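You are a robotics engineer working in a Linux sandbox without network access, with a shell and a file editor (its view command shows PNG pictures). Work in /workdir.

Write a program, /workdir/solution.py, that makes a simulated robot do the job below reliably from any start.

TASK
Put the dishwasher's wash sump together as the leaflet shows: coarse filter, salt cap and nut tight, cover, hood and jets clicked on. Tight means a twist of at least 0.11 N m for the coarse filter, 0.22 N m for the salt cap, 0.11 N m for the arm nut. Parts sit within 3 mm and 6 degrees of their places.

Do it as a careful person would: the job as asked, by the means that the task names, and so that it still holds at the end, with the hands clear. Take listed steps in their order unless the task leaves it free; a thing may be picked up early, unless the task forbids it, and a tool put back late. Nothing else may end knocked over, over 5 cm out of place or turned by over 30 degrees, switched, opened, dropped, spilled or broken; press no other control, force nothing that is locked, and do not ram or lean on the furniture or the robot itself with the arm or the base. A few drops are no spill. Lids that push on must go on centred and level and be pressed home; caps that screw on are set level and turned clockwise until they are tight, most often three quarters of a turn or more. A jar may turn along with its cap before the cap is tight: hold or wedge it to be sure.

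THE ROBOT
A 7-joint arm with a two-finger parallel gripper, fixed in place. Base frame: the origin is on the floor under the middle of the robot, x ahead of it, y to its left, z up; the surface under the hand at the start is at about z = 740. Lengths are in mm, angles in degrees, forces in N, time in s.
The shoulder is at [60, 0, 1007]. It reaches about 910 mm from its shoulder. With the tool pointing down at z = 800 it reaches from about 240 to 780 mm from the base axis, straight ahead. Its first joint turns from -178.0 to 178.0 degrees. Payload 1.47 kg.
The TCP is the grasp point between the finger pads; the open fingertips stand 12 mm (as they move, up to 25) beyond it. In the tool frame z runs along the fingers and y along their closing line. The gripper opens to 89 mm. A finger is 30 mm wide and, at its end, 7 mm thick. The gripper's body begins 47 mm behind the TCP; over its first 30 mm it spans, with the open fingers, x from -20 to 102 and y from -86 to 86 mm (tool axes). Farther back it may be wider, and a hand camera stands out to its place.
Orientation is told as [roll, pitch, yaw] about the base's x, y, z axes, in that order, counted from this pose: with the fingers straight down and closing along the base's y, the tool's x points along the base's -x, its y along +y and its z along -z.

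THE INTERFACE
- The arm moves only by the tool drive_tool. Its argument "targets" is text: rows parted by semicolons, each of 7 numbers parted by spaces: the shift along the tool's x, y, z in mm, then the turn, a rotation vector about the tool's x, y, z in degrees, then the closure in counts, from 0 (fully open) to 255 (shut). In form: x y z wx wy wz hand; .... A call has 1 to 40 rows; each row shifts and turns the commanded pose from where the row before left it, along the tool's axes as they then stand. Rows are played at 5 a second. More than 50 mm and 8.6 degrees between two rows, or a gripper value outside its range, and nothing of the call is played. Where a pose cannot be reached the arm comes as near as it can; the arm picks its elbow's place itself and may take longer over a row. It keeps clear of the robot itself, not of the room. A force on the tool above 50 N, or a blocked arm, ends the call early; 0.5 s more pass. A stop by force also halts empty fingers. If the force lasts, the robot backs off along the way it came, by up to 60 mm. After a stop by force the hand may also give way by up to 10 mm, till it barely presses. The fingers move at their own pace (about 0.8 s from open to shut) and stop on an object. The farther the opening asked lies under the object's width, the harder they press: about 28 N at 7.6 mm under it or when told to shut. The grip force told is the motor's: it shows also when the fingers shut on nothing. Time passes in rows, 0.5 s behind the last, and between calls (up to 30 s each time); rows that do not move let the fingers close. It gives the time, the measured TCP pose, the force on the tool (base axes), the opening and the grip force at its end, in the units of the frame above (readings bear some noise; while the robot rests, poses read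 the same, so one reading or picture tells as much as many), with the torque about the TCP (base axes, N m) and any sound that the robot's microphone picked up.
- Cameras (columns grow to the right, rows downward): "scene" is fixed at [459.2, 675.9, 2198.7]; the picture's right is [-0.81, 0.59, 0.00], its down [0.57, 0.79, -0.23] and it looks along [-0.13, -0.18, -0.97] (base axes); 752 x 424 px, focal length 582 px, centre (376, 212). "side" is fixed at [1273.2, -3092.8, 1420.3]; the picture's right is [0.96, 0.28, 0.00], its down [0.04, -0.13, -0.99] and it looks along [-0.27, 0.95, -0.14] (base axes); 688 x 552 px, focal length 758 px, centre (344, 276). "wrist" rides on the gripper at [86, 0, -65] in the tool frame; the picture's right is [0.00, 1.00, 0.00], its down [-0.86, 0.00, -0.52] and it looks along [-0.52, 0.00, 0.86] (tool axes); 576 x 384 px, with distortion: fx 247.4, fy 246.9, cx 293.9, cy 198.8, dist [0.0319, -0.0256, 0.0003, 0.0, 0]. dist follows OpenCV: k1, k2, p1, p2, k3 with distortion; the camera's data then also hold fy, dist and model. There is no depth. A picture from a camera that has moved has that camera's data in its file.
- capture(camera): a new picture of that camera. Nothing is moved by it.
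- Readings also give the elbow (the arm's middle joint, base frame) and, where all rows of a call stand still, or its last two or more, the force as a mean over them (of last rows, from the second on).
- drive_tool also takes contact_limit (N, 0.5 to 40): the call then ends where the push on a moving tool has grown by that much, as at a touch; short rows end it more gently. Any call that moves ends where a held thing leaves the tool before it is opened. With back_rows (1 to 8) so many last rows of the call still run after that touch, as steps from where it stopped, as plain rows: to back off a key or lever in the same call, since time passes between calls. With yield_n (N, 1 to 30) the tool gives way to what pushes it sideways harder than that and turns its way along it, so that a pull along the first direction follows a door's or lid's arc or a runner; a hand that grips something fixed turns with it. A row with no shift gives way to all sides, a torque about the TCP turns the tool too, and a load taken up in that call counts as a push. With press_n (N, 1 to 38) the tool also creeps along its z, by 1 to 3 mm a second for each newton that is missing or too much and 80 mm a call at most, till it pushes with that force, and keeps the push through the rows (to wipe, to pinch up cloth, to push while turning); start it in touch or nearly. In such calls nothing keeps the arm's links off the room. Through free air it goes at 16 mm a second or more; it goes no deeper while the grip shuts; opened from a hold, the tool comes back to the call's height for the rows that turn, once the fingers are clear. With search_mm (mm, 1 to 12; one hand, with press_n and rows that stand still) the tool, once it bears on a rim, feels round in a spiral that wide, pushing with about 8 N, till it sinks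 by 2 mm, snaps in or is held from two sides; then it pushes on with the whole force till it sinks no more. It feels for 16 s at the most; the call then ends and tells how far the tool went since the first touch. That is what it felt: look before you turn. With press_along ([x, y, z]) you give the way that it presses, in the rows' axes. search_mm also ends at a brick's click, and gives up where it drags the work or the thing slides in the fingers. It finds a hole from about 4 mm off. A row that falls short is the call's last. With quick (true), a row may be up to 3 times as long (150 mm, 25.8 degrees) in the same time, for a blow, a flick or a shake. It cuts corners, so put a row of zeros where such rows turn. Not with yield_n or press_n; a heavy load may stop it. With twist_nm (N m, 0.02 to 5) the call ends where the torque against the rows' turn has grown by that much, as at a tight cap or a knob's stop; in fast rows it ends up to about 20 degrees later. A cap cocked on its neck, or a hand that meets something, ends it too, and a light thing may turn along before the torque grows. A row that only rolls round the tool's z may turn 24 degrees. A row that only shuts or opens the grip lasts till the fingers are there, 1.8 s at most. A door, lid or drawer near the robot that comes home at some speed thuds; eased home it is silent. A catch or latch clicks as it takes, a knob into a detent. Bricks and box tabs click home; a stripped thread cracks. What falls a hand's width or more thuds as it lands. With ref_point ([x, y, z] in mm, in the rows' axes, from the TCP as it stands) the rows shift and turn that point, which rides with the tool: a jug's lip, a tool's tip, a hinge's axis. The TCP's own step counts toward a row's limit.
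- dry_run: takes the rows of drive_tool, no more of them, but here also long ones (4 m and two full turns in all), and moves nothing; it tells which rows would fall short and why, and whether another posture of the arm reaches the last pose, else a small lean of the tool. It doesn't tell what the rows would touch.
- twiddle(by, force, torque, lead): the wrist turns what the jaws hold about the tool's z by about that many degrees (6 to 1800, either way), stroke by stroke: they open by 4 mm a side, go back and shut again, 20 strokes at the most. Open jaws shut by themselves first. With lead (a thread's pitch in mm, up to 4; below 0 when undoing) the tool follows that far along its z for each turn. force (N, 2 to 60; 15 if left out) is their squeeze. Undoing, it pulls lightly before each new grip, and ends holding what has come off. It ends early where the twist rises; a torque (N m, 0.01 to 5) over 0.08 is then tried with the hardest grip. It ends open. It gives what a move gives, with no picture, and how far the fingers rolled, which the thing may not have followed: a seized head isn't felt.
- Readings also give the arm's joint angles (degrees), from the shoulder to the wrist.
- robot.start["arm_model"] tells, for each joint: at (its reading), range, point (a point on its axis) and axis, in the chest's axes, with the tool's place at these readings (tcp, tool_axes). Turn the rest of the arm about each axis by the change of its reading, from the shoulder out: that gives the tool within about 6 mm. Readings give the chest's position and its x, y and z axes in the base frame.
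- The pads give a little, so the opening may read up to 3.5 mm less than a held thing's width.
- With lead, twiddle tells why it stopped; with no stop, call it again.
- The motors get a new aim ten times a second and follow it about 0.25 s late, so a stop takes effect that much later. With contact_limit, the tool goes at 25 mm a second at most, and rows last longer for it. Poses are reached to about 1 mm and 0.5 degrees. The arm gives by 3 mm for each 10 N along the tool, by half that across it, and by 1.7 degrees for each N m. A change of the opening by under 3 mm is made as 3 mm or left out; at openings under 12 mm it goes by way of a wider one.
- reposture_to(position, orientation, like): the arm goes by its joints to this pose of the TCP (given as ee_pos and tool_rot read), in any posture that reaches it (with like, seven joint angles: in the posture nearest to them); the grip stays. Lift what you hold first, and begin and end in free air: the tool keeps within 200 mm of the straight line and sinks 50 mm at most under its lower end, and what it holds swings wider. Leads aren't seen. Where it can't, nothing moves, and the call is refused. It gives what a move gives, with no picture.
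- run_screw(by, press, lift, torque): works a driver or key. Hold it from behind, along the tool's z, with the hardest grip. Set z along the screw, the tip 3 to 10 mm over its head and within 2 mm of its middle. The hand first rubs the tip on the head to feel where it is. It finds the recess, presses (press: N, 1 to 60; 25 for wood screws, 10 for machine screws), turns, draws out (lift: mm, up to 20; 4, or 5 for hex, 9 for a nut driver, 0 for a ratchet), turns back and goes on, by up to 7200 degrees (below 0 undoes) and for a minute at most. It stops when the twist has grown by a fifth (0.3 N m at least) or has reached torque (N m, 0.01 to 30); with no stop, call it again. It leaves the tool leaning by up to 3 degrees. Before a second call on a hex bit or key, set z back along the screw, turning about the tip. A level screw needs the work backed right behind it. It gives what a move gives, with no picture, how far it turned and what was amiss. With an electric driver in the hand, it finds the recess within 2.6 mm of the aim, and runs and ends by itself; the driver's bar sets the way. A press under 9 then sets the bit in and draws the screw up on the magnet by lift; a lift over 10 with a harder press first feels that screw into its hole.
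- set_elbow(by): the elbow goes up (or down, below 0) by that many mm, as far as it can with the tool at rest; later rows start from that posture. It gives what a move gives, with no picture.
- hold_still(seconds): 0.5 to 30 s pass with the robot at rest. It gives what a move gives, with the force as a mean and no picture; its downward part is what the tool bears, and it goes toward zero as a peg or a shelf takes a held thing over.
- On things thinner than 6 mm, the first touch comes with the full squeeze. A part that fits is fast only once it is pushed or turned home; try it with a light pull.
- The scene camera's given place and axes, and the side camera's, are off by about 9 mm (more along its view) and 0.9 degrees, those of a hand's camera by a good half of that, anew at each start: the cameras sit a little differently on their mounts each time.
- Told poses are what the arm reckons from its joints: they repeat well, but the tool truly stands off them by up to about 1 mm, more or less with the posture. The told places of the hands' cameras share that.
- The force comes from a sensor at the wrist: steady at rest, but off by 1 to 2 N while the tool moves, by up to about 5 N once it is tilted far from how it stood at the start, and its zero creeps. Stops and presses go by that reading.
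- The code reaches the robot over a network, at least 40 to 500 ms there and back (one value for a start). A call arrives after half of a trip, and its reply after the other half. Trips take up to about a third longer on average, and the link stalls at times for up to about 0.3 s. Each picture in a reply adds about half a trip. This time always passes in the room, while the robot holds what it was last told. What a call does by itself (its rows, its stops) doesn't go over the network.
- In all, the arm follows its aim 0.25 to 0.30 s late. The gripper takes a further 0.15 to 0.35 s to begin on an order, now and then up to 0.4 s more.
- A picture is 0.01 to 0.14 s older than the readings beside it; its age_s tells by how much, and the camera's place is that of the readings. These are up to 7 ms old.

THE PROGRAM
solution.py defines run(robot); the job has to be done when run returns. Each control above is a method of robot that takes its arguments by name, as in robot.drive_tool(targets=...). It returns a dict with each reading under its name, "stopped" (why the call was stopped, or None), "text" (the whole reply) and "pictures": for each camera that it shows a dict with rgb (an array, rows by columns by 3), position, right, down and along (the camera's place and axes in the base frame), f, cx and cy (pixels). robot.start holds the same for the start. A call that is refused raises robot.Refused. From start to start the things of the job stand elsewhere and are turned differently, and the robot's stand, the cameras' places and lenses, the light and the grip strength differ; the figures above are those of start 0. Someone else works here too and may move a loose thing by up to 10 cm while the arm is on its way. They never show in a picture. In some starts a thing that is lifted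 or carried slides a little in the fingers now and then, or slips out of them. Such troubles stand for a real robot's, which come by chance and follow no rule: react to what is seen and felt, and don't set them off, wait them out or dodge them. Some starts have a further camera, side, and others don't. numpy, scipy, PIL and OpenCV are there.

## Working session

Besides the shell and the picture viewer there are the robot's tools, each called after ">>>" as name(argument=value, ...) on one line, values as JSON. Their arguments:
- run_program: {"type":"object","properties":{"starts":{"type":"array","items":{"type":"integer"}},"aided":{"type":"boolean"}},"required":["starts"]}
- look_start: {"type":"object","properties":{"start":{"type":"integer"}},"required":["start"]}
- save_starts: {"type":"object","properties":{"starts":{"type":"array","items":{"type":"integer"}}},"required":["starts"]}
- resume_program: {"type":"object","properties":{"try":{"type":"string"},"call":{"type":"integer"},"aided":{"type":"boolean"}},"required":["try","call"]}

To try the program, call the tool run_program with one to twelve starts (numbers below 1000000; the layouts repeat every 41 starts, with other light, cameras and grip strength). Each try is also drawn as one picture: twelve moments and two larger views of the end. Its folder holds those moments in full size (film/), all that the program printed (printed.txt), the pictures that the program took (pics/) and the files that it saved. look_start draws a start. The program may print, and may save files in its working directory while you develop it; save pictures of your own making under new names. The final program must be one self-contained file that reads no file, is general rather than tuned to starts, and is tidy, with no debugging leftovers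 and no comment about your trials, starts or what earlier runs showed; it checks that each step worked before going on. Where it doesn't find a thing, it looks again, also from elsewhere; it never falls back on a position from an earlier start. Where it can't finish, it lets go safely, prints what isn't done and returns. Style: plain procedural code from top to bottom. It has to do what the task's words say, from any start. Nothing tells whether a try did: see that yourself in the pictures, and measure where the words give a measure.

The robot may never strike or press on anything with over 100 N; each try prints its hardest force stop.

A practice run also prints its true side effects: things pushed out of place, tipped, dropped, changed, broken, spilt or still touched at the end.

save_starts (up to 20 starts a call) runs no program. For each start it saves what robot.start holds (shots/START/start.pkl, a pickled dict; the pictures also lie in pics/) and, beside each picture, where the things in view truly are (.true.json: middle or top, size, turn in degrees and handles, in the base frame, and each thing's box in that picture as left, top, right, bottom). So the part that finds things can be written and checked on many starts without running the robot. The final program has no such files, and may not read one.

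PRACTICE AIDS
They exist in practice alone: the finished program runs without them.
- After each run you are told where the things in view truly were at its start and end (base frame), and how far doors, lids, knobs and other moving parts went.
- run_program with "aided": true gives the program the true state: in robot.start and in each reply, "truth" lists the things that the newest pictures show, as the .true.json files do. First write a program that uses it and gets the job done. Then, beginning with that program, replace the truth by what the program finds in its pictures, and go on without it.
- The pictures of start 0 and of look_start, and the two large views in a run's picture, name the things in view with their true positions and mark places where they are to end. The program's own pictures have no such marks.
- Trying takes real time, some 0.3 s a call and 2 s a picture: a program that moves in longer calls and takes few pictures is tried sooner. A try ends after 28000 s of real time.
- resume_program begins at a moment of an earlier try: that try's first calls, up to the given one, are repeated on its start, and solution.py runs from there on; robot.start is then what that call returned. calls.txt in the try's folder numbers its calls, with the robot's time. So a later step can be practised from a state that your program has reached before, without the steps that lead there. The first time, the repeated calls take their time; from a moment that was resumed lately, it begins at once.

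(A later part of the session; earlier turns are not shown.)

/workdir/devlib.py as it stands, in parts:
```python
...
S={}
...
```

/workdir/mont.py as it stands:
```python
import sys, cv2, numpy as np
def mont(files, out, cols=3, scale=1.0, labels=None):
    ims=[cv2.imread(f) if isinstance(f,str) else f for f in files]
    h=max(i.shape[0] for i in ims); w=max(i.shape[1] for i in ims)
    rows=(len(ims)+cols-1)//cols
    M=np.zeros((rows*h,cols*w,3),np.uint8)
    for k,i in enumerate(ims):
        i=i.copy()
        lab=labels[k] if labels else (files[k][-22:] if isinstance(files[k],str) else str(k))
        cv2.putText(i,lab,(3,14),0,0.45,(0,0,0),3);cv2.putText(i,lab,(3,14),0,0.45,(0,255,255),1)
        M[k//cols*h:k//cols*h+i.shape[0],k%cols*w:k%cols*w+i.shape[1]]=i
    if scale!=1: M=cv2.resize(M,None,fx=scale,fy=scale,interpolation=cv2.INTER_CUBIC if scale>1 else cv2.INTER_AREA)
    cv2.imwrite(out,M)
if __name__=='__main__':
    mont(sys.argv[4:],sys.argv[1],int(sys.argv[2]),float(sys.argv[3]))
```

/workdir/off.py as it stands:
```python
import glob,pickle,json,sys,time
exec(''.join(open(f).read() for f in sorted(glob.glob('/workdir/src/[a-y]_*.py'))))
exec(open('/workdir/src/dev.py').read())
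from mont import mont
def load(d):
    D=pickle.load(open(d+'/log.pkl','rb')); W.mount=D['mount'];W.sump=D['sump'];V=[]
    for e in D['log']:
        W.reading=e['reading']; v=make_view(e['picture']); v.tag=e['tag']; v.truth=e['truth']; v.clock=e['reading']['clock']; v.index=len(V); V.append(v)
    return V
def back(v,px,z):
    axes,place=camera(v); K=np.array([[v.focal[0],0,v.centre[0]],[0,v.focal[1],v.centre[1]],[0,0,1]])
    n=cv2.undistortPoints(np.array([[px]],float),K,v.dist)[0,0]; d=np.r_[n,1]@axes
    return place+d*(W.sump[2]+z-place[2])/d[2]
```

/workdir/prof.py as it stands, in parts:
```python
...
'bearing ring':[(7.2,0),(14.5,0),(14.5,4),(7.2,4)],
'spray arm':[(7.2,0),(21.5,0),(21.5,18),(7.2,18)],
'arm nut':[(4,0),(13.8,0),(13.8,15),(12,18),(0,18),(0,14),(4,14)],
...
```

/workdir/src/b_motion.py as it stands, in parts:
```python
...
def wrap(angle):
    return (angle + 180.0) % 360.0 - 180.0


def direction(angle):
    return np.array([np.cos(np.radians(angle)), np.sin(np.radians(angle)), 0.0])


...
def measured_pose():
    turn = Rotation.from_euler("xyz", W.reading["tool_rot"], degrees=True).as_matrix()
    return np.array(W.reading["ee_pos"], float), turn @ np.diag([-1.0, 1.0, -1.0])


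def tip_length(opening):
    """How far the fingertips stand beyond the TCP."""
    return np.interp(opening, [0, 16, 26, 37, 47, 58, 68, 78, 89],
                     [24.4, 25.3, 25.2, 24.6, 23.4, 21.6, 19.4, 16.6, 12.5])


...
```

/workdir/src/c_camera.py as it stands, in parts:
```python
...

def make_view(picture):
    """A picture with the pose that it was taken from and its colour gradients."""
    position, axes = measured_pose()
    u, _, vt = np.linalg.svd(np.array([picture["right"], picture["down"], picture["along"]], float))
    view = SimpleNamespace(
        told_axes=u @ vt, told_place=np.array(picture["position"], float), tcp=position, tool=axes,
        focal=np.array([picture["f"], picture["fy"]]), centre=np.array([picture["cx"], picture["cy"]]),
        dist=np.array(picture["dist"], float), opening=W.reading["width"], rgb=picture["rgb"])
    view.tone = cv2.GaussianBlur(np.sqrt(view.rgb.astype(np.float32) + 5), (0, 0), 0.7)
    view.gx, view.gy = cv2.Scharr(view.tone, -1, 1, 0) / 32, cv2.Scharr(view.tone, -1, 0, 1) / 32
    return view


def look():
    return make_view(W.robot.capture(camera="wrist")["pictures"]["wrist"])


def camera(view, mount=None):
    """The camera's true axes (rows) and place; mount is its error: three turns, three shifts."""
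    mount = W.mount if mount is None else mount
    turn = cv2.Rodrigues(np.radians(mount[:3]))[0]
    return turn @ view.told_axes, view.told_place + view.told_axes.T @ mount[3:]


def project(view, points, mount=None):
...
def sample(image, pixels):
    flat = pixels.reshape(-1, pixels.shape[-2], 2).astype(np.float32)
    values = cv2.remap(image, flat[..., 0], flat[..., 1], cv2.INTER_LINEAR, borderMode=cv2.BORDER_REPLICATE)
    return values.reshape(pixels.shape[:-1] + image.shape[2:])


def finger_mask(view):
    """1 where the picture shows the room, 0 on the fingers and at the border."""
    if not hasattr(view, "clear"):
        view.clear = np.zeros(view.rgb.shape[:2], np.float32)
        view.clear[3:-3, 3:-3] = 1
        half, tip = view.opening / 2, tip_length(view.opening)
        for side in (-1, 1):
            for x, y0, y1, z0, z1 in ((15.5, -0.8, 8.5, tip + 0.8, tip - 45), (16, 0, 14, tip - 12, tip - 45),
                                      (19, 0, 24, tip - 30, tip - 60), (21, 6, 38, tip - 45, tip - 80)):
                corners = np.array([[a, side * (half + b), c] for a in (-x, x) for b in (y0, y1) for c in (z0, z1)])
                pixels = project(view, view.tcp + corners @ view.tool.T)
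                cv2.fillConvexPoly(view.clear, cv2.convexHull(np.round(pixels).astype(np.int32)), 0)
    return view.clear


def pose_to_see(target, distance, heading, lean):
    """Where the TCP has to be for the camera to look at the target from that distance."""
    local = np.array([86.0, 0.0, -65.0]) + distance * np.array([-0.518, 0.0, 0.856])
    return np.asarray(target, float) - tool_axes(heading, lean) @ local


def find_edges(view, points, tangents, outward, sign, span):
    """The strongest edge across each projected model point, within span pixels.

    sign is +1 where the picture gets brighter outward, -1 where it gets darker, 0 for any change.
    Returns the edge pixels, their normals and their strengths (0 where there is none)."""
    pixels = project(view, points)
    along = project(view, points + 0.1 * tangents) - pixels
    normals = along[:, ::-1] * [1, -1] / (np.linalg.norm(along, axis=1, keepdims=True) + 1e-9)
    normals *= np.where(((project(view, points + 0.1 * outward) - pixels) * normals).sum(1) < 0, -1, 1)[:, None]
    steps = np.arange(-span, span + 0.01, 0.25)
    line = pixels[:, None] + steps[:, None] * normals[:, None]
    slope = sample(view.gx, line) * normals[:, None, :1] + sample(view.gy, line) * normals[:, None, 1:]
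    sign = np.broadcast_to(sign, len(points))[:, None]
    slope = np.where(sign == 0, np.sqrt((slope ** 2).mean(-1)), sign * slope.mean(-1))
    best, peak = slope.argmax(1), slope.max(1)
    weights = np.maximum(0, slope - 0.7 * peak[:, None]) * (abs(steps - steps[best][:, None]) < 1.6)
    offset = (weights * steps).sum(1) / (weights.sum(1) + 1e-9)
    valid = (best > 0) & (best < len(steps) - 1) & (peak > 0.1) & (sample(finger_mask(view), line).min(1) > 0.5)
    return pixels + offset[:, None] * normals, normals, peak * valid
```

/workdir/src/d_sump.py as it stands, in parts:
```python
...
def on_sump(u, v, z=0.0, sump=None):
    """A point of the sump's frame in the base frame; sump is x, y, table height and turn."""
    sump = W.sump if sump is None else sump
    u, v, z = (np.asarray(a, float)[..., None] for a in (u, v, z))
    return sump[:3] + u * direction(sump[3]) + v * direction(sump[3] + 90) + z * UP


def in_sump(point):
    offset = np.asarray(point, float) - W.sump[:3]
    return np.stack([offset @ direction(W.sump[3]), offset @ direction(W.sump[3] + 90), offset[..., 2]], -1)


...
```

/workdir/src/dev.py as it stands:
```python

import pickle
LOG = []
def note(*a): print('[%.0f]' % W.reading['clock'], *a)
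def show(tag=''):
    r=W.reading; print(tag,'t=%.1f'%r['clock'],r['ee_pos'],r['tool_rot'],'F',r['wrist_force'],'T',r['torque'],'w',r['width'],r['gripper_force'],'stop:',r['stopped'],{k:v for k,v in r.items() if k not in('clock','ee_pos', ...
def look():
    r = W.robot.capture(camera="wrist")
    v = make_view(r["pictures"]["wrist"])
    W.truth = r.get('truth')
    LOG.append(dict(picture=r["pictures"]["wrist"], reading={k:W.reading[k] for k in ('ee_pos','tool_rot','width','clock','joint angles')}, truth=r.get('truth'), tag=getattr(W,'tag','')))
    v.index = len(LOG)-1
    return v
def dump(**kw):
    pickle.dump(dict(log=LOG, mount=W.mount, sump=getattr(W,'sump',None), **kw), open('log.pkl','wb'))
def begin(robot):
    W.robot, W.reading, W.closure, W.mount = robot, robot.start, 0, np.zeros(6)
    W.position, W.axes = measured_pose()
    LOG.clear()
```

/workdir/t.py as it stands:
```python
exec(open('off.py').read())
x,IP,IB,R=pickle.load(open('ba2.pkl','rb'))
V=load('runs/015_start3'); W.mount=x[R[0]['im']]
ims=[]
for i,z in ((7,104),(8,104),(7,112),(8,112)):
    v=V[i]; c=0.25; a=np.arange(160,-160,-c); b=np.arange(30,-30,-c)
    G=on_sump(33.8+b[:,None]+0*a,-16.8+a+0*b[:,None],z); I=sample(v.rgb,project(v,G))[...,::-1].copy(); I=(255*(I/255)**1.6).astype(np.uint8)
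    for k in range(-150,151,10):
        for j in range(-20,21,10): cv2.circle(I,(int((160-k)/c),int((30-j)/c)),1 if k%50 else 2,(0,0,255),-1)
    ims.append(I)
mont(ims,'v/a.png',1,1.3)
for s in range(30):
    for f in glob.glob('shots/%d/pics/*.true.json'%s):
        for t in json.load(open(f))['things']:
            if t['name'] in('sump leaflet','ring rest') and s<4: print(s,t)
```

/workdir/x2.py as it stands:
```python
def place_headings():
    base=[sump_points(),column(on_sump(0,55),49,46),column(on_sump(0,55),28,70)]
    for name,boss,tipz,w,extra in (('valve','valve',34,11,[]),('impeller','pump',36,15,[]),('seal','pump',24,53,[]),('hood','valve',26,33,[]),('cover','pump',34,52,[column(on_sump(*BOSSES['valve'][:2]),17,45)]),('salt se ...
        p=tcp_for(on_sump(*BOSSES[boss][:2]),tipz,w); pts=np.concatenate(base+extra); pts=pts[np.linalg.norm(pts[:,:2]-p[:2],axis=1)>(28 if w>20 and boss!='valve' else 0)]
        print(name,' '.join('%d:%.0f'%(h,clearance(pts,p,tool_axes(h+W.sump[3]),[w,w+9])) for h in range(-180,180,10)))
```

View /workdir/v/a.png

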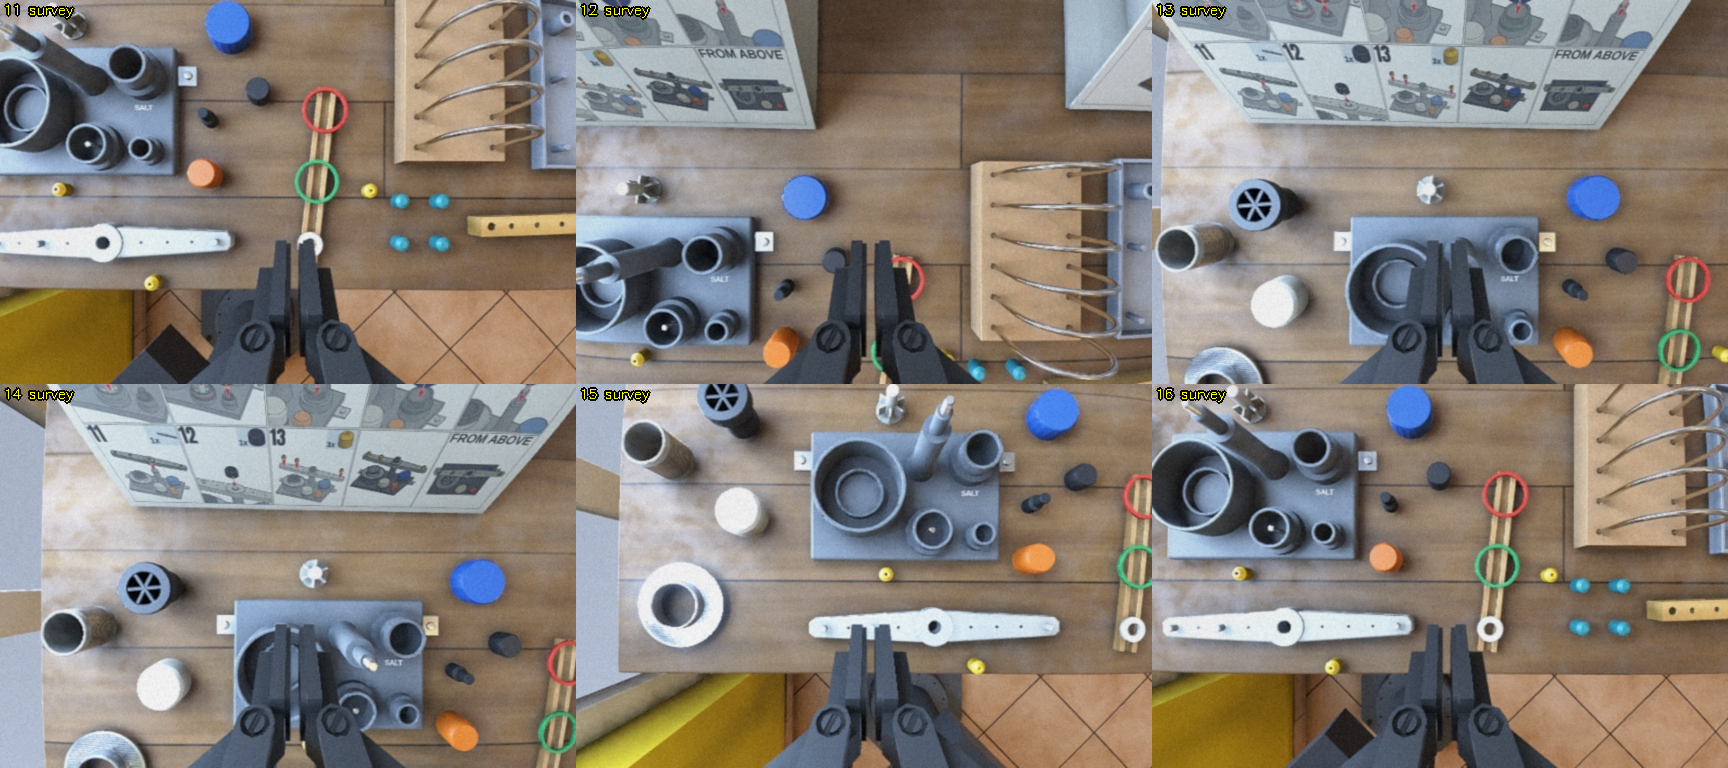

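```bash
cd /workdir && mkdir -p old && cp -r src old/src1 && mv e[0-9]*.py m[0-9].py t.py rz.py geo.py devlib.py ba.py x2.py old/ && cat > src/a_head.py <<'E'
"""Assembles the dishwasher's wash sump in the order of its leaflet.

Lengths are in mm, angles in degrees, forces in N.  A tool pose is a position, a heading (the
compass direction of the hand camera's side) and a lean (of the fingers toward that side).
The sump's frame has u toward the leaflet, v along the sump to the left and z up from the table.
A thing's pose is its foot (the middle of its underside) and its axes.
"""
from functools import lru_cache
from types import SimpleNamespace

import cv2
import numpy as np
from scipy.optimize import least_squares
from scipy.spatial.transform import Rotation

UP = np.array([0.0, 0.0, 1.0])
SHOULDER = np.array([60.0, 0.0, 1007.0])
TABLE_Z = 740.0
FULL_OPENING = 88.7
MAX_SWING = 158.0       # heading against the arm's own bearing that the last joint allows

# Bosses of the sump: u, v, height of the rim, inner radius of the rim.
BOSSES = {
    "bowl": (0.0, 54.9, 43.3, 45.8),
    "pump": (-44.1, -26.3, 33.3, 18.3),
    "valve": (-48.2, -83.4, 31.3, 9.5),
    "salt": (37.8, -75.4, 43.3, 16.8),
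    "tower": (33.8, -16.8, 84.1, 13.1),
}

# Half of each part's section, as (radius, height) corners.
PROFILES = {
    "fine filter": ((20.6, 0), (23.8, 0), (23.8, 45.6), (20.8, 45.6)),
    "filter plate": ((24.7, 0), (27, 0), (27, 4.4), (49.3, 4.4), (49.6, 7.3), (27.5, 7), (27.3, 18.9), (24.7, 18.6)),
    "coarse filter": ((16.5, 0), (19, 0), (19.8, 36), (26.8, 36), (26.5, 47.6), (17, 47.6)),
    "check valve": ((0, 0), (8.7, 0), (9, 15.8), (6, 21), (5.6, 31.9), (0, 31.9)),
    "impeller": ((2, 0), (17.1, 0), (17.1, 1.6), (7, 2), (7, 34), (0, 34)),
    "pump seal": ((22.7, 0), (26.6, 0), (26.6, 3.6), (22.6, 3.6)),
    "valve hood": ((13.3, 0), (16.3, 0), (16.4, 26.1), (14.3, 29), (0, 29), (0, 26), (13.3, 26)),
    "pump cover": ((22, 0), (25.9, 0), (26.1, 22.1), (23.4, 26), (0, 26), (0, 23), (22, 23)),
    "salt seal": ((21.9, 0), (25.6, 0), (25.6, 3.6), (21.8, 3.6)),
    "salt cap": ((22, 0), (25.9, 0), (25.9, 18.2), (24.5, 20), (0, 20), (0, 17), (22, 17)),
    "bearing ring": ((7.6, 0), (14.7, 0), (14.8, 3.6), (7.3, 3.6)),
    "spray arm": ((7.2, 0), (21.7, 0), (21.7, 18), (7.2, 18)),
    "arm nut": ((4, 0), (13.9, 0), (14.1, 15.5), (12.1, 18), (0, 18), (0, 14), (4, 14)),
    "spray jet": ((4.7, 0), (7.7, 0), (8, 12), (4.4, 16), (1.6, 16), (1.8, 10), (4.7, 10)),
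}
RINGS = ("pump seal", "salt seal", "bearing ring")
REST_HEIGHT = 9.0       # the rings come on a pair of rails
PEGS = (-128.0, 72.0, 128.0)            # along the spray arm, for the jets
NOZZLES = (-100.0, -72.0, -42.0, 42.0, 100.0)

W = SimpleNamespace()   # what is known about the robot and the work


class Failure(Exception):
    """A step that could not be done."""

E
python - <<'E'
s=open('/workdir/src/c_camera.py').read()
a=s.index('def make_view'); b=s.index('def look')
s=s[:a]+'''def make_view(picture):
    """A picture with the pose that it was taken from, its colour gradients and its edges."""
    position, axes = measured_pose()
    u, _, vt = np.linalg.svd(np.array([picture["right"], picture["down"], picture["along"]], float))
    view = SimpleNamespace(
        told_axes=u @ vt, told_place=np.array(picture["position"], float), tcp=position, tool=axes,
        focal=np.array([picture["f"], picture["fy"]]), centre=np.array([picture["cx"], picture["cy"]]),
        dist=np.array(picture["dist"], float), opening=W.reading["width"], rgb=picture["rgb"])
    view.tone = cv2.GaussianBlur(np.sqrt(view.rgb.astype(np.float32) + 5), (0, 0), 0.7)
    view.gx, view.gy = cv2.Scharr(view.tone, -1, 1, 0) / 32, cv2.Scharr(view.tone, -1, 0, 1) / 32
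    mask_fingers(view)
    return view


'''+s[b:]
a=s.index('def finger_mask'); b=s.index('def pose_to_see')
s=s[:a]+'''def mask_fingers(view):
    """Mark where the picture shows the room, and there the edges as (cos, sin) of twice their angle."""
    view.clear = np.zeros(view.rgb.shape[:2], np.float32)
    view.clear[3:-3, 3:-3] = 1
    half, tip = view.opening / 2, tip_length(view.opening)
    for side in (-1, 1):
        for x, y0, y1, z0, z1 in ((15.5, -0.8, 8.5, tip + 0.8, tip - 45), (16, 0, 14, tip - 12, tip - 45),
                                  (19, 0, 24, tip - 30, tip - 60), (21, 6, 38, tip - 45, tip - 80)):
            corners = np.array([[a, side * (half + b), c] for a in (-x, x) for b in (y0, y1) for c in (z0, z1)])
            pixels = project(view, view.tcp + corners @ view.tool.T)
            cv2.fillConvexPoly(view.clear, cv2.convexHull(np.round(pixels).astype(np.int32)), 0)
    xx, yy, xy = (view.gx ** 2).sum(2), (view.gy ** 2).sum(2), (view.gx * view.gy).sum(2)
    scale = view.clear / (xx + yy + 4 * np.median(xx + yy))
    view.edges = np.dstack([(yy - xx) * scale, -2 * xy * scale, view.clear])


'''+s[b:]
s=s.replace('sample(finger_mask(view), line)','sample(view.clear, line)')
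open('/workdir/src/c_camera.py','w').write(s)
s=open('/workdir/src/d_sump.py').read().replace('finger_mask(view)','view.clear'); open('/workdir/src/d_sump.py','w').write(s)
E
mv src/e_plan.py src/g_plan.py
cat > src/e_shapes.py <<'E'

# ---------------------------------------------------------------- matching shapes to pictures

def turned(angle, axis=UP):
    return cv2.Rodrigues(np.radians(angle) * np.asarray(axis, float))[0]


def make_thing(kind, foot, axes=np.eye(3)):
    return SimpleNamespace(kind=kind, foot=np.array(foot, float), axes=axes)


def size_of(kind):
    """A part's largest radius and its height."""
    return np.max(PROFILES[kind], axis=0)


def middle(thing):
    return thing.foot + size_of(thing.kind)[1] / 2 * thing.axes[:, 2]


def tilt_of(thing):
    return np.degrees(np.arccos(np.clip(thing.axes[2, 2], -1, 1)))


def circle(radius, height, count, x=0.0):
    """Points on a level circle, and their tangents."""
    angles = np.linspace(0, 2 * np.pi, count, endpoint=False)
    outward = np.column_stack([np.cos(angles), np.sin(angles), 0 * angles])
    return radius * outward + [x, 0, height], np.cross(UP, outward)


@lru_cache(maxsize=None)
def section(kind):
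    """The inside of a part's half section, as a picture with 4 pixels to the mm."""
    inside = np.zeros((260, 260), np.uint8)
    cv2.fillPoly(inside, [np.round((np.array(PROFILES[kind]) + [0, 2]) * 64).astype(np.int32)], 1, shift=4)
    inside[:, :2] = inside[:, 2:3]
    return cv2.erode(inside, np.ones((3, 3), np.uint8))


def shows(kind, points, sight):
    """Which points of a part its own body does not hide from an eye in that direction."""
    ray = points[:, None] + sight * np.arange(0.7, 2 * max(size_of(kind)), 1.0)[:, None]
    rows, columns = (ray[..., 2] + 2) * 4 + 0.5, np.hypot(ray[..., 0], ray[..., 1]) * 4 + 0.5
    return ~section(kind)[np.clip(rows.astype(int), 0, 259), np.clip(columns.astype(int), 0, 259)].any(1)


@lru_cache(maxsize=None)
def round_outline(kind, slope, distance):
    """What an eye toward +x sees of a round part: edge points, their tangents and surface points."""
    radius, height = size_of(kind)
    sight = np.array([np.cos(np.radians(slope)), 0, np.sin(np.radians(slope))])
    eye = height / 2 * UP + distance * sight
    corners, edges, skin = np.array(PROFILES[kind], float), [], []
    for (r, z), (dr, dz) in zip(corners, np.roll(corners, -1, axis=0) - corners):
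        if r > 0:
            edges.append(circle(r, z, int(np.clip(2 * r, 12, 48))))
        cosine = (dz * r + dr * (eye[2] - z)) / (dz * eye[0] + 1e-9)
        if dz > 3 and r > 0 and abs(cosine) < 1:
            for side in (-1, 1):
                outward = np.array([cosine, side * np.sqrt(1 - cosine ** 2), 0])
                steps = np.linspace(0, 1, int(dz / 3) + 2)[1:-1, None]
                edges.append(((r + steps * dr) * outward + (z + steps * dz) * UP,
                              np.tile((dr * outward + dz * UP) / np.hypot(dr, dz), (len(steps), 1))))
        if r + dr / 2 > 2 and dz >= -0.5:
            skin.append(circle(r + dr / 2, z + dz / 2, 16)[0])
    points, tangents = (np.concatenate(column) for column in zip(*edges))
    skin = np.concatenate(skin)
    seen = shows(kind, points, unit(eye - points)[:, None])
    return points[seen], tangents[seen], skin[shows(kind, skin, unit(eye - skin)[:, None])]


def unit(vectors):
    return vectors / (np.linalg.norm(vectors, axis=-1, keepdims=True) + 1e-9)


@lru_cache(maxsize=None)
def blade_outline():
    """Edge points and tangents of the spray arm's blades, nozzles and pegs."""
    x = np.r_[-136:-25:4.0, 28:137:4.0]
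    edges = [(np.column_stack([x, side * (20.3 - 0.0636 * abs(x)), 0 * x + 16]),
              np.column_stack([1 + 0 * x, -side * 0.0636 * np.sign(x), 0 * x])) for side in (-1, 1)]
    edges += [circle(1.8, 16, 8, x) for x in NOZZLES] + [circle(4.3, 24, 14, x) for x in PEGS]
    return tuple(np.concatenate(column) for column in zip(*edges))


def outline(thing, view):
    """The thing's edge points, their tangents and its surface points that face the view."""
    eye = (camera(view)[1] - middle(thing)) @ thing.axes
    slope = np.degrees(np.arctan2(eye[2], np.hypot(*eye[:2])))
    shape = round_outline(thing.kind, min(2 * round(slope / 2), 89), 1.2 ** round(np.log(np.linalg.norm(eye)) / np.log(1.2)))
    facing = thing.axes @ turned(np.degrees(np.arctan2(eye[1], eye[0])))
    points, tangents, skin = (part @ facing.T for part in shape)
    if thing.kind == "spray arm":
        on_top = points @ thing.axes[:, 2] > 9
        points, tangents = (np.concatenate([hub[on_top], blade @ thing.axes.T])
                            for hub, blade in zip((points, tangents), blade_outline()))
    if hasattr(thing, "shown"):
        keep = thing.shown(points @ thing.axes)
        points, tangents = points[keep], tangents[keep]
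    return thing.foot + points, tangents, thing.foot + skin


def shifted_pixels(view, points, shifts):
    pixels = project(view, points)
    slopes = np.stack([project(view, points + step) - pixels for step in np.eye(3)])
    return pixels + (shifts @ slopes.reshape(3, -1)).reshape(len(shifts), -1, 2)


def edge_score(thing, views, shifts=np.zeros((1, 3))):
    """How well the pictures' edges follow the thing's outline (1 at best), for each shift of it."""
    total = seen = count = 0
    for view in views:
        points, tangents, _ = outline(thing, view)
        along = project(view, points + 0.1 * tangents) - project(view, points)
        angle = 2 * np.arctan2(along[:, 1], along[:, 0])
        values = sample(view.edges, shifted_pixels(view, points, shifts))
        total = total + values[..., 0] @ np.cos(angle) + values[..., 1] @ np.sin(angle)
        seen, count = seen + values[..., 2].sum(1), max(count, len(points))
    return total / np.maximum(seen + 0.1 * count, 0.5 * count)


def level_shifts(span, step):
    x, y = np.meshgrid(*2 * [np.arange(-span, span + 0.01, step)])
    return np.column_stack([x.ravel(), y.ravel(), 0 * x.ravel()])


def refine(thing, views, shifts, turns=(), spans=(2.5, 1.5, 1.5)):
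    """Fit the thing's pose to the pictures' edges, along and about the given directions only."""
    twists = np.array([[*shift, 0, 0, 0] for shift in shifts] + [[0, 0, 0, *np.radians(turn)] for turn in turns])
    for span in spans:
        centre, rows, errors = middle(thing), [], []
        for view in views:
            points, tangents, _ = outline(thing, view)
            found, normals, strength = find_edges(view, points, tangents, UP, 0, span)
            pixels, good = project(view, points), strength > 0.15
            moved = points + twists[:, None, :3] + np.cross(twists[:, None, 3:], points - centre)
            rows.append(((project(view, moved) - pixels) * normals).sum(2).T[good])
            errors.append(((found - pixels) * normals).sum(1)[good])
        rows, errors, step = np.concatenate(rows), np.concatenate(errors), np.zeros(len(twists))
        for _ in range(6):
            weighted = rows.T / (1 + ((errors - rows @ step) / (0.3 * span)) ** 2)
            step = np.linalg.solve(weighted @ rows + 0.3 * np.eye(len(twists)), weighted @ errors)
        shift, turn = np.split(step @ twists, 2)
        turn = cv2.Rodrigues(turn)[0]
        thing.foot, thing.axes = centre + shift + turn @ (thing.foot - centre), turn @ thing.axes
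    thing.score = edge_score(thing, views)[0]
    return thing
E
cat > t1.py <<'E'
exec(open('off.py').read())
NM={'pump impeller':'impeller'}
def truths(V):
    T=[]
    for v in V:
        for t in v.truth or []:
            n=NM.get(t['name'],t['name'])
            if n in PROFILES and not any(n==s.kind and np.linalg.norm(s.foot[:2]-t['centre'][:2])<5 for s in T):
                T.append(make_thing(n,[*t['centre'][:2],W.sump[2]+t['foot_top_z'][0]-740],turned(t['yaw']+180)))
    return T
RUNS=['runs/008_start%d'%i for i in range(12)]+['runs/019_start20']
def tints(view):
    c=np.log(cv2.GaussianBlur(view.rgb.astype(np.float32),(0,0),0.8)+8)
    f=c@np.array([[1/3,1,-.5],[1/3,0,1],[1/3,-1,-.5]],np.float32)
    px=project(view,on_sump(*np.mgrid[-200:160:8,-370:340:8]).reshape(-1,3))
    ok=sample(view.clear,px)>0.5
    view.tints=np.dstack([(f-np.median(sample(f,px)[ok],axis=0))*view.clear[...,None],view.clear])
if __name__=='__main__':
    C={};S={}
    for r in RUNS:
        V=load(r); T=truths(V); V=[v for v in V if v.tag=='survey']
        for v in V: tints(v)
        for t in T:
            f0=t.foot.copy(); refine(t,V,np.eye(3)[:2],[UP] if t.kind=='spray arm' else [])
            c=sum(sample(v.tints,project(v,outline(t,v)[2])).sum(0) for v in V)
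            C.setdefault(t.kind,[]).append(c[:3]/c[3]); S.setdefault(t.kind,[]).append([t.score,np.linalg.norm(t.foot-f0)])
    np.set_printoptions(precision=2,suppress=True)
    for k in PROFILES: print('%-14s'%k,len(C[k]),np.mean(C[k],0),np.std(C[k],0),'score',np.percentile(np.array(S[k])[:,0],[0,50,100]),'d',np.percentile(np.array(S[k])[:,1],[50,100]))
E
time python t1.py
```

```text
fine filter    13 [ 0.2  -0.16  0.  ] [0.07 0.08 0.01] score [0.65 0.74 0.81] d [1.16 2.51]
filter plate   13 [ 0.31 -0.26 -0.  ] [0.07 0.07 0.01] score [0.58 0.72 0.76] d [0.92 2.27]
coarse filter  13 [-0.32 -0.4  -0.03] [0.11 0.05 0.01] score [0.38 0.63 0.74] d [0.9  2.62]
check valve    13 [-0.5  -0.33 -0.02] [0.07 0.05 0.  ] score [0.31 0.57 0.66] d [0.79 1.95]
impeller       13 [ 0.21 -0.19  0.01] [0.07 0.05 0.01] score [0.29 0.39 0.53] d [0.91 2.44]
pump seal      13 [-0.04  0.65 -0.32] [0.03 0.06 0.02] score [0.63 0.76 0.79] d [1.08 2.82]
valve hood     13 [-0.06  0.95  0.06] [0.18 0.16 0.03] score [0.65 0.74 0.79] d [1.08 2.73]
pump cover     13 [ 0.48 -0.18  0.01] [0.07 0.07 0.01] score [0.59 0.69 0.83] d [0.95 2.51]
salt seal      13 [ 0.02 -0.47  0.47] [0.03 0.05 0.02] score [0.66 0.78 0.82] d [0.83 2.56]
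salt cap       13 [-0.05 -1.07 -0.07] [0.06 0.11 0.02] score [0.68 0.79 0.85] d [0.93 3.34]
bearing ring   13 [ 0.58 -0.16  0.02] [0.06 0.07 0.01] score [0.68 0.87 0.91] d [0.77 1.47]
spray arm      13 [ 0.55 -0.26  0.02] [0.05 0.08 0.01] score [0.51 0.68 0.77] d [0.87 1.65]
arm nut        13 [-0.46 -0.22 -0.02] [0.06 0.05 0.01] score [0.37 0.61 0.68] d [0.76 1.86]
spray jet      39 [0.24 0.66 0.33] [0.06 0.13 0.05] score [0.21 0.65 0.72] d [0.87 2.56]
real	0m14.209s
user	0m13.533s
sys	0m0.722s
```

```bash
cd /workdir && cat >> off.py <<'E'
def overlay(v,things,centre=None,k=3.2,half=50,dots=True):
    c=project(v,middle(things[0]) if centre is None else centre); x0,y0=int(c[0])-half,int(c[1])-half
    I=cv2.warpAffine(v.rgb[...,::-1],np.array([[k,0,-k*x0],[0,k,-k*y0]],float),(int(2*half*k),)*2,flags=cv2.INTER_CUBIC); I=(255*(I/255)**0.7).astype(np.uint8)
    for t in things if dots else []:
        for q in project(v,outline(t,v)[0]): cv2.circle(I,tuple(np.round((q-[x0,y0])*k*16).astype(int)),12,(0,0,255) if 'pump seal' not in t.kind else (255,255,0),-1,cv2.LINE_AA,4)
    return I
E
cat > t2.py <<'E'
from t1 import *
import t1
V=t1.load('runs/019_start3'); T=truths(V); ims=[]
for n,k in (('close pump impeller','impeller'),('close check valve','check valve')):
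  for v in [v for v in V if v.tag==n][:3]:
    t=[t for t in T if t.kind==k][0]; refine(t,[v],np.eye(3)[:2]); ims.append(overlay(v,[t],k=3.2,half=42)); print(t.score)
mont(ims,'v/a.png',6)
E
python t2.py
```

```text
-0.029615892394399018
0.584210884719431
0.5600118057292071
0.6111660346391586
```

View /workdir/v/a.png

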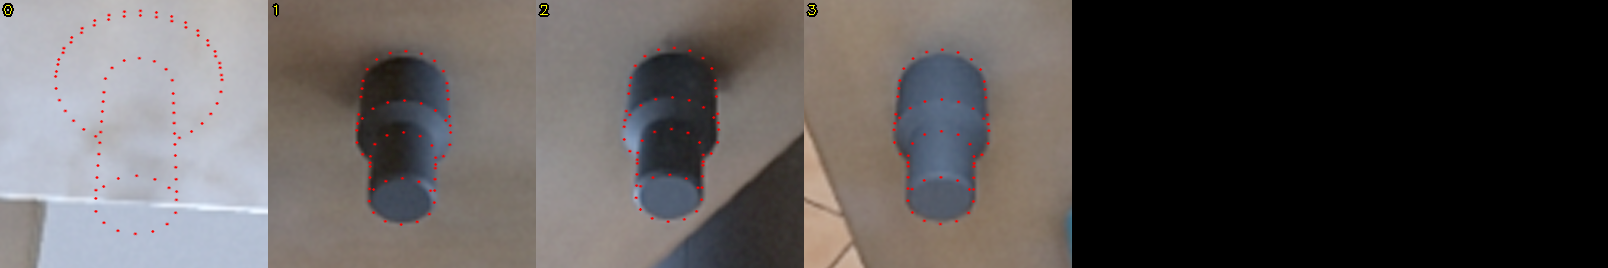

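```bash
cd /workdir && cat > t2.py <<'E'
from t1 import *
import t1
ims=[]
for r in ('019_start20','019_start3'):
  V=t1.load('runs/'+r); T=truths(V)
  for n,k in (('close pump impeller','impeller'),):
    for v in [v for v in V if v.tag==n][:3]:
      t=max([t for t in T if t.kind==k],key=lambda t:edge_score(t,[v])[0]); refine(t,[v],np.eye(3)[:2]); ims.append(overlay(v,[t],k=3.2,half=52)); print(t.score,t.foot)
mont(ims,'v/a.png',6)
E
python t2.py
```

```text
0.5373357463218144 [533.67343434 181.66991331 740.15270876]
0.581178648709017 [533.04883561 182.82960376 740.15270876]
0.5992198884802951 [436.10766734 291.9050231  740.06394912]
```

View /workdir/v/a.png

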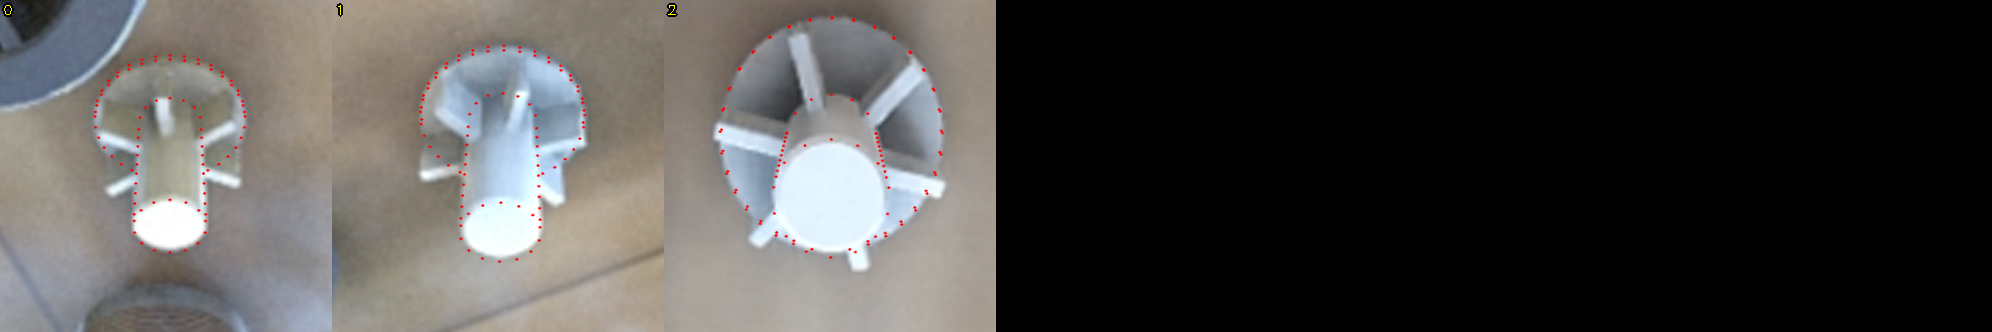

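```bash
cd /workdir && python - <<'E'
s=open('/workdir/src/a_head.py').read()
s=s.replace('''RINGS = (''','''# Colours against the table's: log brightness, red over blue, green over both.
COLOURS = {
    "fine filter": (0.2, -0.16, 0), "filter plate": (0.3, -0.26, 0), "coarse filter": (-0.32, -0.4, -0.03),
    "check valve": (-0.5, -0.33, -0.02), "impeller": (0.22, -0.19, 0.01), "pump seal": (-0.04, 0.65, -0.32),
    "valve hood": (-0.06, 0.95, 0.06), "pump cover": (0.48, -0.18, 0.01), "salt seal": (0.02, -0.47, 0.47),
    "salt cap": (-0.05, -1.07, -0.07), "bearing ring": (0.55, -0.16, 0.02), "spray arm": (0.55, -0.26, 0.02),
    "arm nut": (-0.46, -0.22, -0.02), "spray jet": (0.24, 0.66, 0.33),
}
RINGS = (''')
open('/workdir/src/a_head.py','w').write(s)
E
cat > src/f_search.py <<'E'

# ---------------------------------------------------------------- finding the parts

def add_tints(view):
    """Give the view its colours against those of the table."""
    logs = np.log(cv2.GaussianBlur(view.rgb.astype(np.float32), (0, 0), 0.8) + 8)
    tints = logs @ np.array([[1 / 3, 1, -0.5], [1 / 3, 0, 1], [1 / 3, -1, -0.5]], np.float32)
    pixels = project(view, on_sump(*np.mgrid[-200:160:8, -370:340:8]).reshape(-1, 3))
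    table = np.median(sample(tints, pixels)[sample(view.clear, pixels) > 0.5], axis=0)
    view.tints = np.dstack([(tints - table) * view.clear[..., None], view.clear])
    return view


def colour_score(thing, views, shifts=np.zeros((1, 3))):
    """How well the pictures' colour suits the thing (1 at best), for each shift of it."""
    total = sum(sample(view.tints, shifted_pixels(view, outline(thing, view)[2], shifts)).sum(1) for view in views)
    colour = np.array(COLOURS[thing.kind])
    spread = np.array([0.25, 0.12, 0.05]) + 0.2 * np.linalg.norm(colour[1:]) * np.array([0.3, 1, 0.6])
    misses = (total[:, :3] / (total[:, 3:] + 1e-3) - colour) / spread
    return np.exp(-0.5 * (misses ** 2).sum(1)) * (total[:, 3] > 3)


def views_of(point, views, margin=15):
    size = np.array(views[0].rgb.shape[1::-1])
    return [view for view in views if (abs(project(view, point) - size / 2) < size / 2 + margin).all()]


def turn_arm(arm, views, angles):
    """Turn the spray arm about its hub to where its blades, nozzles and pegs are seen."""
    choices = [make_thing(arm.kind, arm.foot, turned(angle) @ arm.axes) for angle in angles]
    arm.axes = max(choices, key=lambda choice: edge_score(choice, views)[0]).axes
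    choices = [refine(make_thing(arm.kind, arm.foot, turned(angle) @ arm.axes), views, np.eye(3)[:2], [UP])
               for angle in (0, 180)]
    best = max(choices, key=lambda choice: choice.score)
    arm.foot, arm.axes, arm.score = best.foot, best.axes, best.score
    return arm


def candidates(kind, poses, places, views, count=6):
    """The likeliest spots for a part within 20 mm of the places; a pose is a foot's offset and axes."""
    shifts, found = level_shifts(20, 2), []
    for place in places:
        near = views_of(place, views)
        for offset, axes in poses if near else []:
            thing = make_thing(kind, place + offset, axes)
            thing.shown = lambda points: np.hypot(*points.T[:2]) < 60
            colour = colour_score(thing, near, shifts)
            if colour.max() > 0.2:
                likely = shifts[colour > 0.2]
                scores = edge_score(thing, near, likely) * colour[colour > 0.2] ** 0.2
                found.append((scores.max(), make_thing(kind, thing.foot + likely[scores.argmax()], axes)))
    best = [thing for _, thing in sorted(found, key=lambda entry: -entry[0])[:count]]
    for thing in best:
        near = views_of(thing.foot, views, 60)
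        if kind == "spray arm":
            turn_arm(thing, near, np.arange(0, 180, 1.5))
        refine(thing, near, np.eye(3)[:2], [UP] if kind == "spray arm" or 5 < tilt_of(thing) < 175 else [])
        thing.score *= colour_score(thing, near)[0] ** 0.2
    return sorted(best, key=lambda thing: -thing.score)


def upright_poses(kind):
    return [(height * UP, np.eye(3)) for height in ((REST_HEIGHT, 0) if kind in RINGS else (0,))]


def overlap(one, other):
    gap = np.linalg.norm((middle(one) - middle(other))[:2])
    return gap < size_of(one.kind)[0] + size_of(other.kind)[0] - 5


def find_parts(views, wanted, known=()):
    """Share out the likeliest spots on the table among the wanted kinds of part."""
    u, v = np.mgrid[-200:281:40, -360:341:40].reshape(2, -1)
    off_sump = (abs(u) > 55) | (abs(v) > 90)
    spots = []
    for kind in set(wanted):
        spots += candidates(kind, upright_poses(kind), on_sump(u[off_sump], v[off_sump]), views, 4 + 2 * wanted.count(kind))
    found = []
    for spot in sorted(spots, key=lambda thing: -thing.score):
        u, v, _ = in_sump(spot.foot)
        if (spot.score > 0.22 and (abs(u) > 75 or abs(v) > 110)
                and sum(thing.kind == spot.kind for thing in found) < wanted.count(spot.kind)
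                and not any(overlap(spot, thing) for thing in [*found, *known])):
            found.append(spot)
    W.spots = spots
    return found
E
cat > t2.py <<'E'
exec(open('t1.py').read().split("if __name__")[0])
from multiprocessing import Pool
def one(r):
    V=load(r); V=[add_tints(v) for v in V if v.tag=='survey']; T=truths(V); t0=time.time()
    F=find_parts(V,list(PROFILES)+['spray jet']*2); out='%s %.0fs n=%d'%(r,time.time()-t0,len(F)); m=[]
    for t in T:
        f=[f for f in F if f.kind==t.kind and np.linalg.norm(f.foot-t.foot)<4]
        fal=max([s.score for s in W.spots if s.kind==t.kind and not any(np.linalg.norm(s.foot[:2]-q.foot[:2])<(30 if q.kind!='spray arm' else 22) for q in T)]+[0])
        if not f: out+='\n  MISS %s %s '%(t.kind,in_sump(t.foot).round())+str([(in_sump(s.foot).round().tolist(),round(s.score,2)) for s in W.spots if s.kind==t.kind][:3])
        else:
            if f[0].score-fal<0.2: out+=' | %s %.2f/%.2f'%(t.kind,f[0].score,fal)
            if t.kind=='spray arm': out+=' arm %.1f'%np.degrees(np.arctan2(np.cross(t.axes[:,0],f[0].axes[:,0])[2],t.axes[:,0]@f[0].axes[:,0]))
    return out
cv2.setNumThreads(1)
with Pool(2) as p:
    for o in p.imap(one,RUNS): print(o)
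E
OMP_NUM_THREADS=1 python t2.py
```

```text
runs/008_start0 28s n=16 | impeller 0.38/0.28 arm -0.1
runs/008_start1 27s n=16 | impeller 0.41/0.27 arm -0.2
runs/008_start2 28s n=16 arm -0.3 | impeller 0.36/0.32
runs/008_start3 24s n=16 arm -0.1 | impeller 0.39/0.23
runs/008_start4 21s n=16 | impeller 0.37/0.23 arm -0.2
runs/008_start5 25s n=16
  MISS check valve [ 124. -119.    0.] [([126.0, -114.0, 0.0], np.float64(0.29)), ([111.0, -228.0, 0.0], np.float64(0.21)), ([-52.0, -79.0, 0.0], np.float64(0.21))] arm -0.1 | coarse filter 0.39/0.30
  MISS arm nut [ 117. -232.    0.] [([118.0, -227.0, 0.0], np.float64(0.39)), ([120.0, -230.0, 0.0], np.float64(0.38)), ([103.0, 312.0, 0.0], np.float64(0.25))]
  MISS spray jet [ 102. -306.    0.] [([-74.0, -138.0, 0.0], np.float64(0.38)), ([-72.0, -138.0, 0.0], np.float64(0.36)), ([107.0, -305.0, 0.0], np.float64(0.25))] | impeller 0.36/0.24
  MISS spray jet [-169.  180.    0.] [([-74.0, -138.0, 0.0], np.float64(0.38)), ([-72.0, -138.0, 0.0], np.float64(0.36)), ([107.0, -305.0, 0.0], np.float64(0.25))]
runs/008_start6 27s n=16 | impeller 0.46/0.33 arm -0.2
runs/008_start7 21s n=15 | impeller 0.31/0.26 arm 0.5
  MISS coarse filter [104. 139.   0.] [([-148.0, 246.0, 0.0], np.float64(0.38)), ([-147.0, 243.0, 0.0], np.float64(0.34)), ([96.0, 227.0, 0.0], np.float64(0.25))]
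runs/008_start8 27s n=16 | impeller 0.41/0.30 arm -0.3
runs/008_start9 21s n=16 | impeller 0.32/0.31 arm 0.4
runs/008_start10 19s n=16
  MISS impeller [-135.  311.   -0.] [([-138.0, -126.0, 0.0], np.float64(0.35)), ([-138.0, -126.0, 0.0], np.float64(0.35)), ([-136.0, 310.0, 0.0], np.float64(0.33))] arm 0.1
runs/008_start11 25s n=16 | impeller 0.42/0.34 arm 0.3
runs/019_start20 20s n=16 arm 0.1
```

```bash
cd /workdir && cat > t3.py <<'E'
exec(open('t1.py').read().split("if __name__")[0])
ims=[];lab=[]
for r,k,uv in ((5,'check valve',(124,-119)),(7,'coarse filter',(104,139)),(10,'impeller',(-135,311)),(10,'impeller',(-138,-126)),(9,'impeller',None)):
    V=load('runs/008_start%d'%r); V=[add_tints(v) for v in V if v.tag=='survey']; print(r,W.mount.round(1),W.sump.round(1))
    t=make_thing(k,on_sump(*uv)) if uv else [t for t in truths(V) if t.kind==k][0]
    N=views_of(t.foot,V); refine(t,N,np.eye(3)[:2]); print(t.score,colour_score(t,N),[(edge_score(t,[v])[0].round(2),colour_score(t,[v])[0].round(2)) for v in N])
    for v in N[:4]: ims.append(overlay(v,[t],k=2.4,half=36,dots=len(ims)%2==0)); lab.append('%d %s'%(r,k))
mont(ims,'v/a.png',10,1,lab)
E
python t3.py | sed 's/np.float64//g'
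```

```text
5 [ 0.  -0.4  0.7  0.4 -1.1  2.5] [383.3 399.2 740.4  45.9]
0.2993012473667399 [0.8962429] [((0.29), (0.11)), ((0.55), (0.97)), ((0.18), (0.57)), ((0.13), (0.62)), ((0.01), (0.24)), ((0.23), (0.27))]
7 [ 0.5 -0.4  0.  -4.1 -0.7 -1. ] [384.  398.5 740.8  45.3]
0.5775187609125936 [0.97530077] [((0.0), (0.0)), ((0.59), (0.75)), ((0.5), (0.76)), ((0.49), (0.43)), ((0.49), (0.7))]
10 [-0.4 -0.3  0.1  3.9  1.  -8.1] [383.9 468.3 740.6  45.2]
0.35261050251435383 [0.78479994] [((0.24), (0.58)), ((0.28), (0.72)), ((0.35), (0.77))]
10 [-0.4 -0.3  0.1  3.9  1.  -8.1] [383.9 468.3 740.6  45.2]
0.3498147967303368 [0.96489134] [((0.37), (0.95)), ((0.0), (0.0)), ((0.0), (0.0)), ((0.09), (0.0)), ((0.26), (0.69)), ((0.34), (0.98))]
9 [ 0.6 -0.1 -0.2 -1.3  3.9  5.1] [313.1 468.6 740.7  44.9]
0.3297744425993904 [0.88061905] [((0.26), (0.78)), ((0.47), (0.84)), ((0.3), (0.95)), ((0.15), (0.45))]
```

View /workdir/v/a.png

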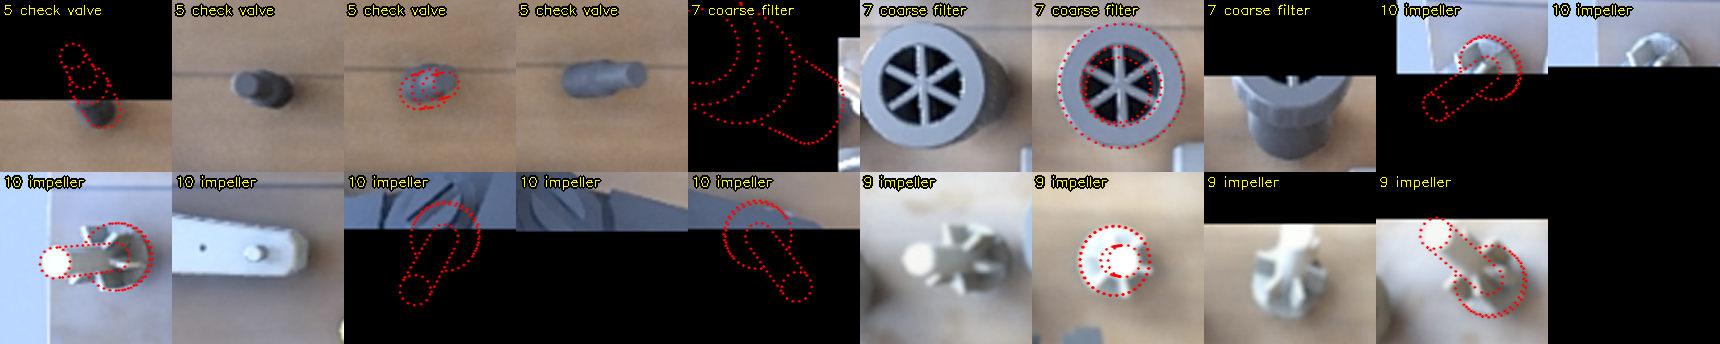

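```bash
cd /workdir && cat > t3.py <<'E'
exec(open('t1.py').read().split("if __name__")[0])
V=load('runs/008_start7'); V=[add_tints(v) for v in V if v.tag=='survey']
for uv in ((120,120),(120,160),(80,120),(104,139)):
    p=on_sump(*uv); t=make_thing('coarse filter',p); N=views_of(p,V); sh=level_shifts(20,2); c=colour_score(t,N,sh); e=edge_score(t,N,sh); print(uv,len(N),c.max(),e.max(),in_sump(p+sh[e.argmax()]),c[e.argmax()])
names=set()
for r in RUNS:
    V=load(r); T={}
    for v in V:
        for t in v.truth or []:
            names.add(t['name'])
            if 'leaflet' in t['name'] or 'rest' in t['name']: T[t['name']]=t
    print(r[-7:],[(n,in_sump(t['centre']).round().tolist(),round(wrap(t['yaw']-W.sump[3])),t['size']) for n,t in T.items()])
print(names)
E
python t3.py | sed 's/np.float64//g'
```

```text
(120, 120) 6 0.9749092547030009 0.22469988591367654 [104.49898796 129.98592137   0.        ] 0.4846302685031344
(120, 160) 4 0.9743765582613269 0.22784158358491877 [110.0298204  147.32737127   0.        ] 0.9239984296869654
(80, 120) 6 0.5049290452914297 0.2095966390803756 [ 97.03326701 131.21908263   0.        ] 0.4033564852401394
(104, 139) 5 0.9773399433867129 0.5403581168810219 [104. 139.   0.] 0.9642553563444116
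_start0 [('sump leaflet', [279.0, 24.0, 132.0], -91, [420.0, 193.0, 265.0]), ('ring rest', [-79.0, -278.0, 3.0], -96, [22.0, 215.0, 9.0])]
_start1 [('ring rest', [-35.0, -180.0, 3.0], -89, [22.0, 215.0, 9.0]), ('sump leaflet', [280.0, -6.0, 132.0], -90, [420.0, 193.0, 265.0])]
_start2 [('ring rest', [13.0, -244.0, 3.0], -86, [22.0, 215.0, 9.0]), ('sump leaflet', [278.0, -11.0, 132.0], -93, [420.0, 193.0, 265.0])]
_start3 [('sump leaflet', [306.0, 3.0, 133.0], -97, [420.0, 193.0, 265.0]), ('ring rest', [56.0, -266.0, 4.0], -95, [22.0, 215.0, 9.0])]
_start4 [('sump leaflet', [273.0, 39.0, 133.0], -92, [420.0, 193.0, 265.0]), ('ring rest', [37.0, -263.0, 4.0], -78, [22.0, 215.0, 9.0])]
_start5 [('ring rest', [-29.0, -218.0, 4.0], -103, [22.0, 215.0, 9.0]), ('sump leaflet', [311.0, -11.0, 133.0], -87, [420.0, 193.0, 265.0])]
_start6 [('sump leaflet', [300.0, 69.0, 132.0], -100, [420.0, 193.0, 265.0]), ('ring rest', [28.0, -255.0, 3.0], -88, [22.0, 215.0, 9.0])]
_start7 [('ring rest', [23.0, -256.0, 3.0], -90, [22.0, 215.0, 9.0]), ('sump leaflet', [248.0, -8.0, 132.0], -91, [420.0, 193.0, 265.0])]
_start8 [('ring rest', [38.0, -255.0, 4.0], -100, [22.0, 215.0, 9.0]), ('sump leaflet', [313.0, -2.0, 133.0], -83, [420.0, 193.0, 265.0])]
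_start9 []
start10 []
start11 []
start20 []
{'spray arm', 'arm nut', 'salt seal', 'fine filter', 'sump leaflet', 'valve hood', 'check valve', 'pump impeller', 'pump seal', 'coarse filter', 'filter plate', 'plate hoop', 'ring rest', 'salt cap', 'pump cover', 'spray jet', 'hoop packing', 'bearing ring', 'prong tip'}
```

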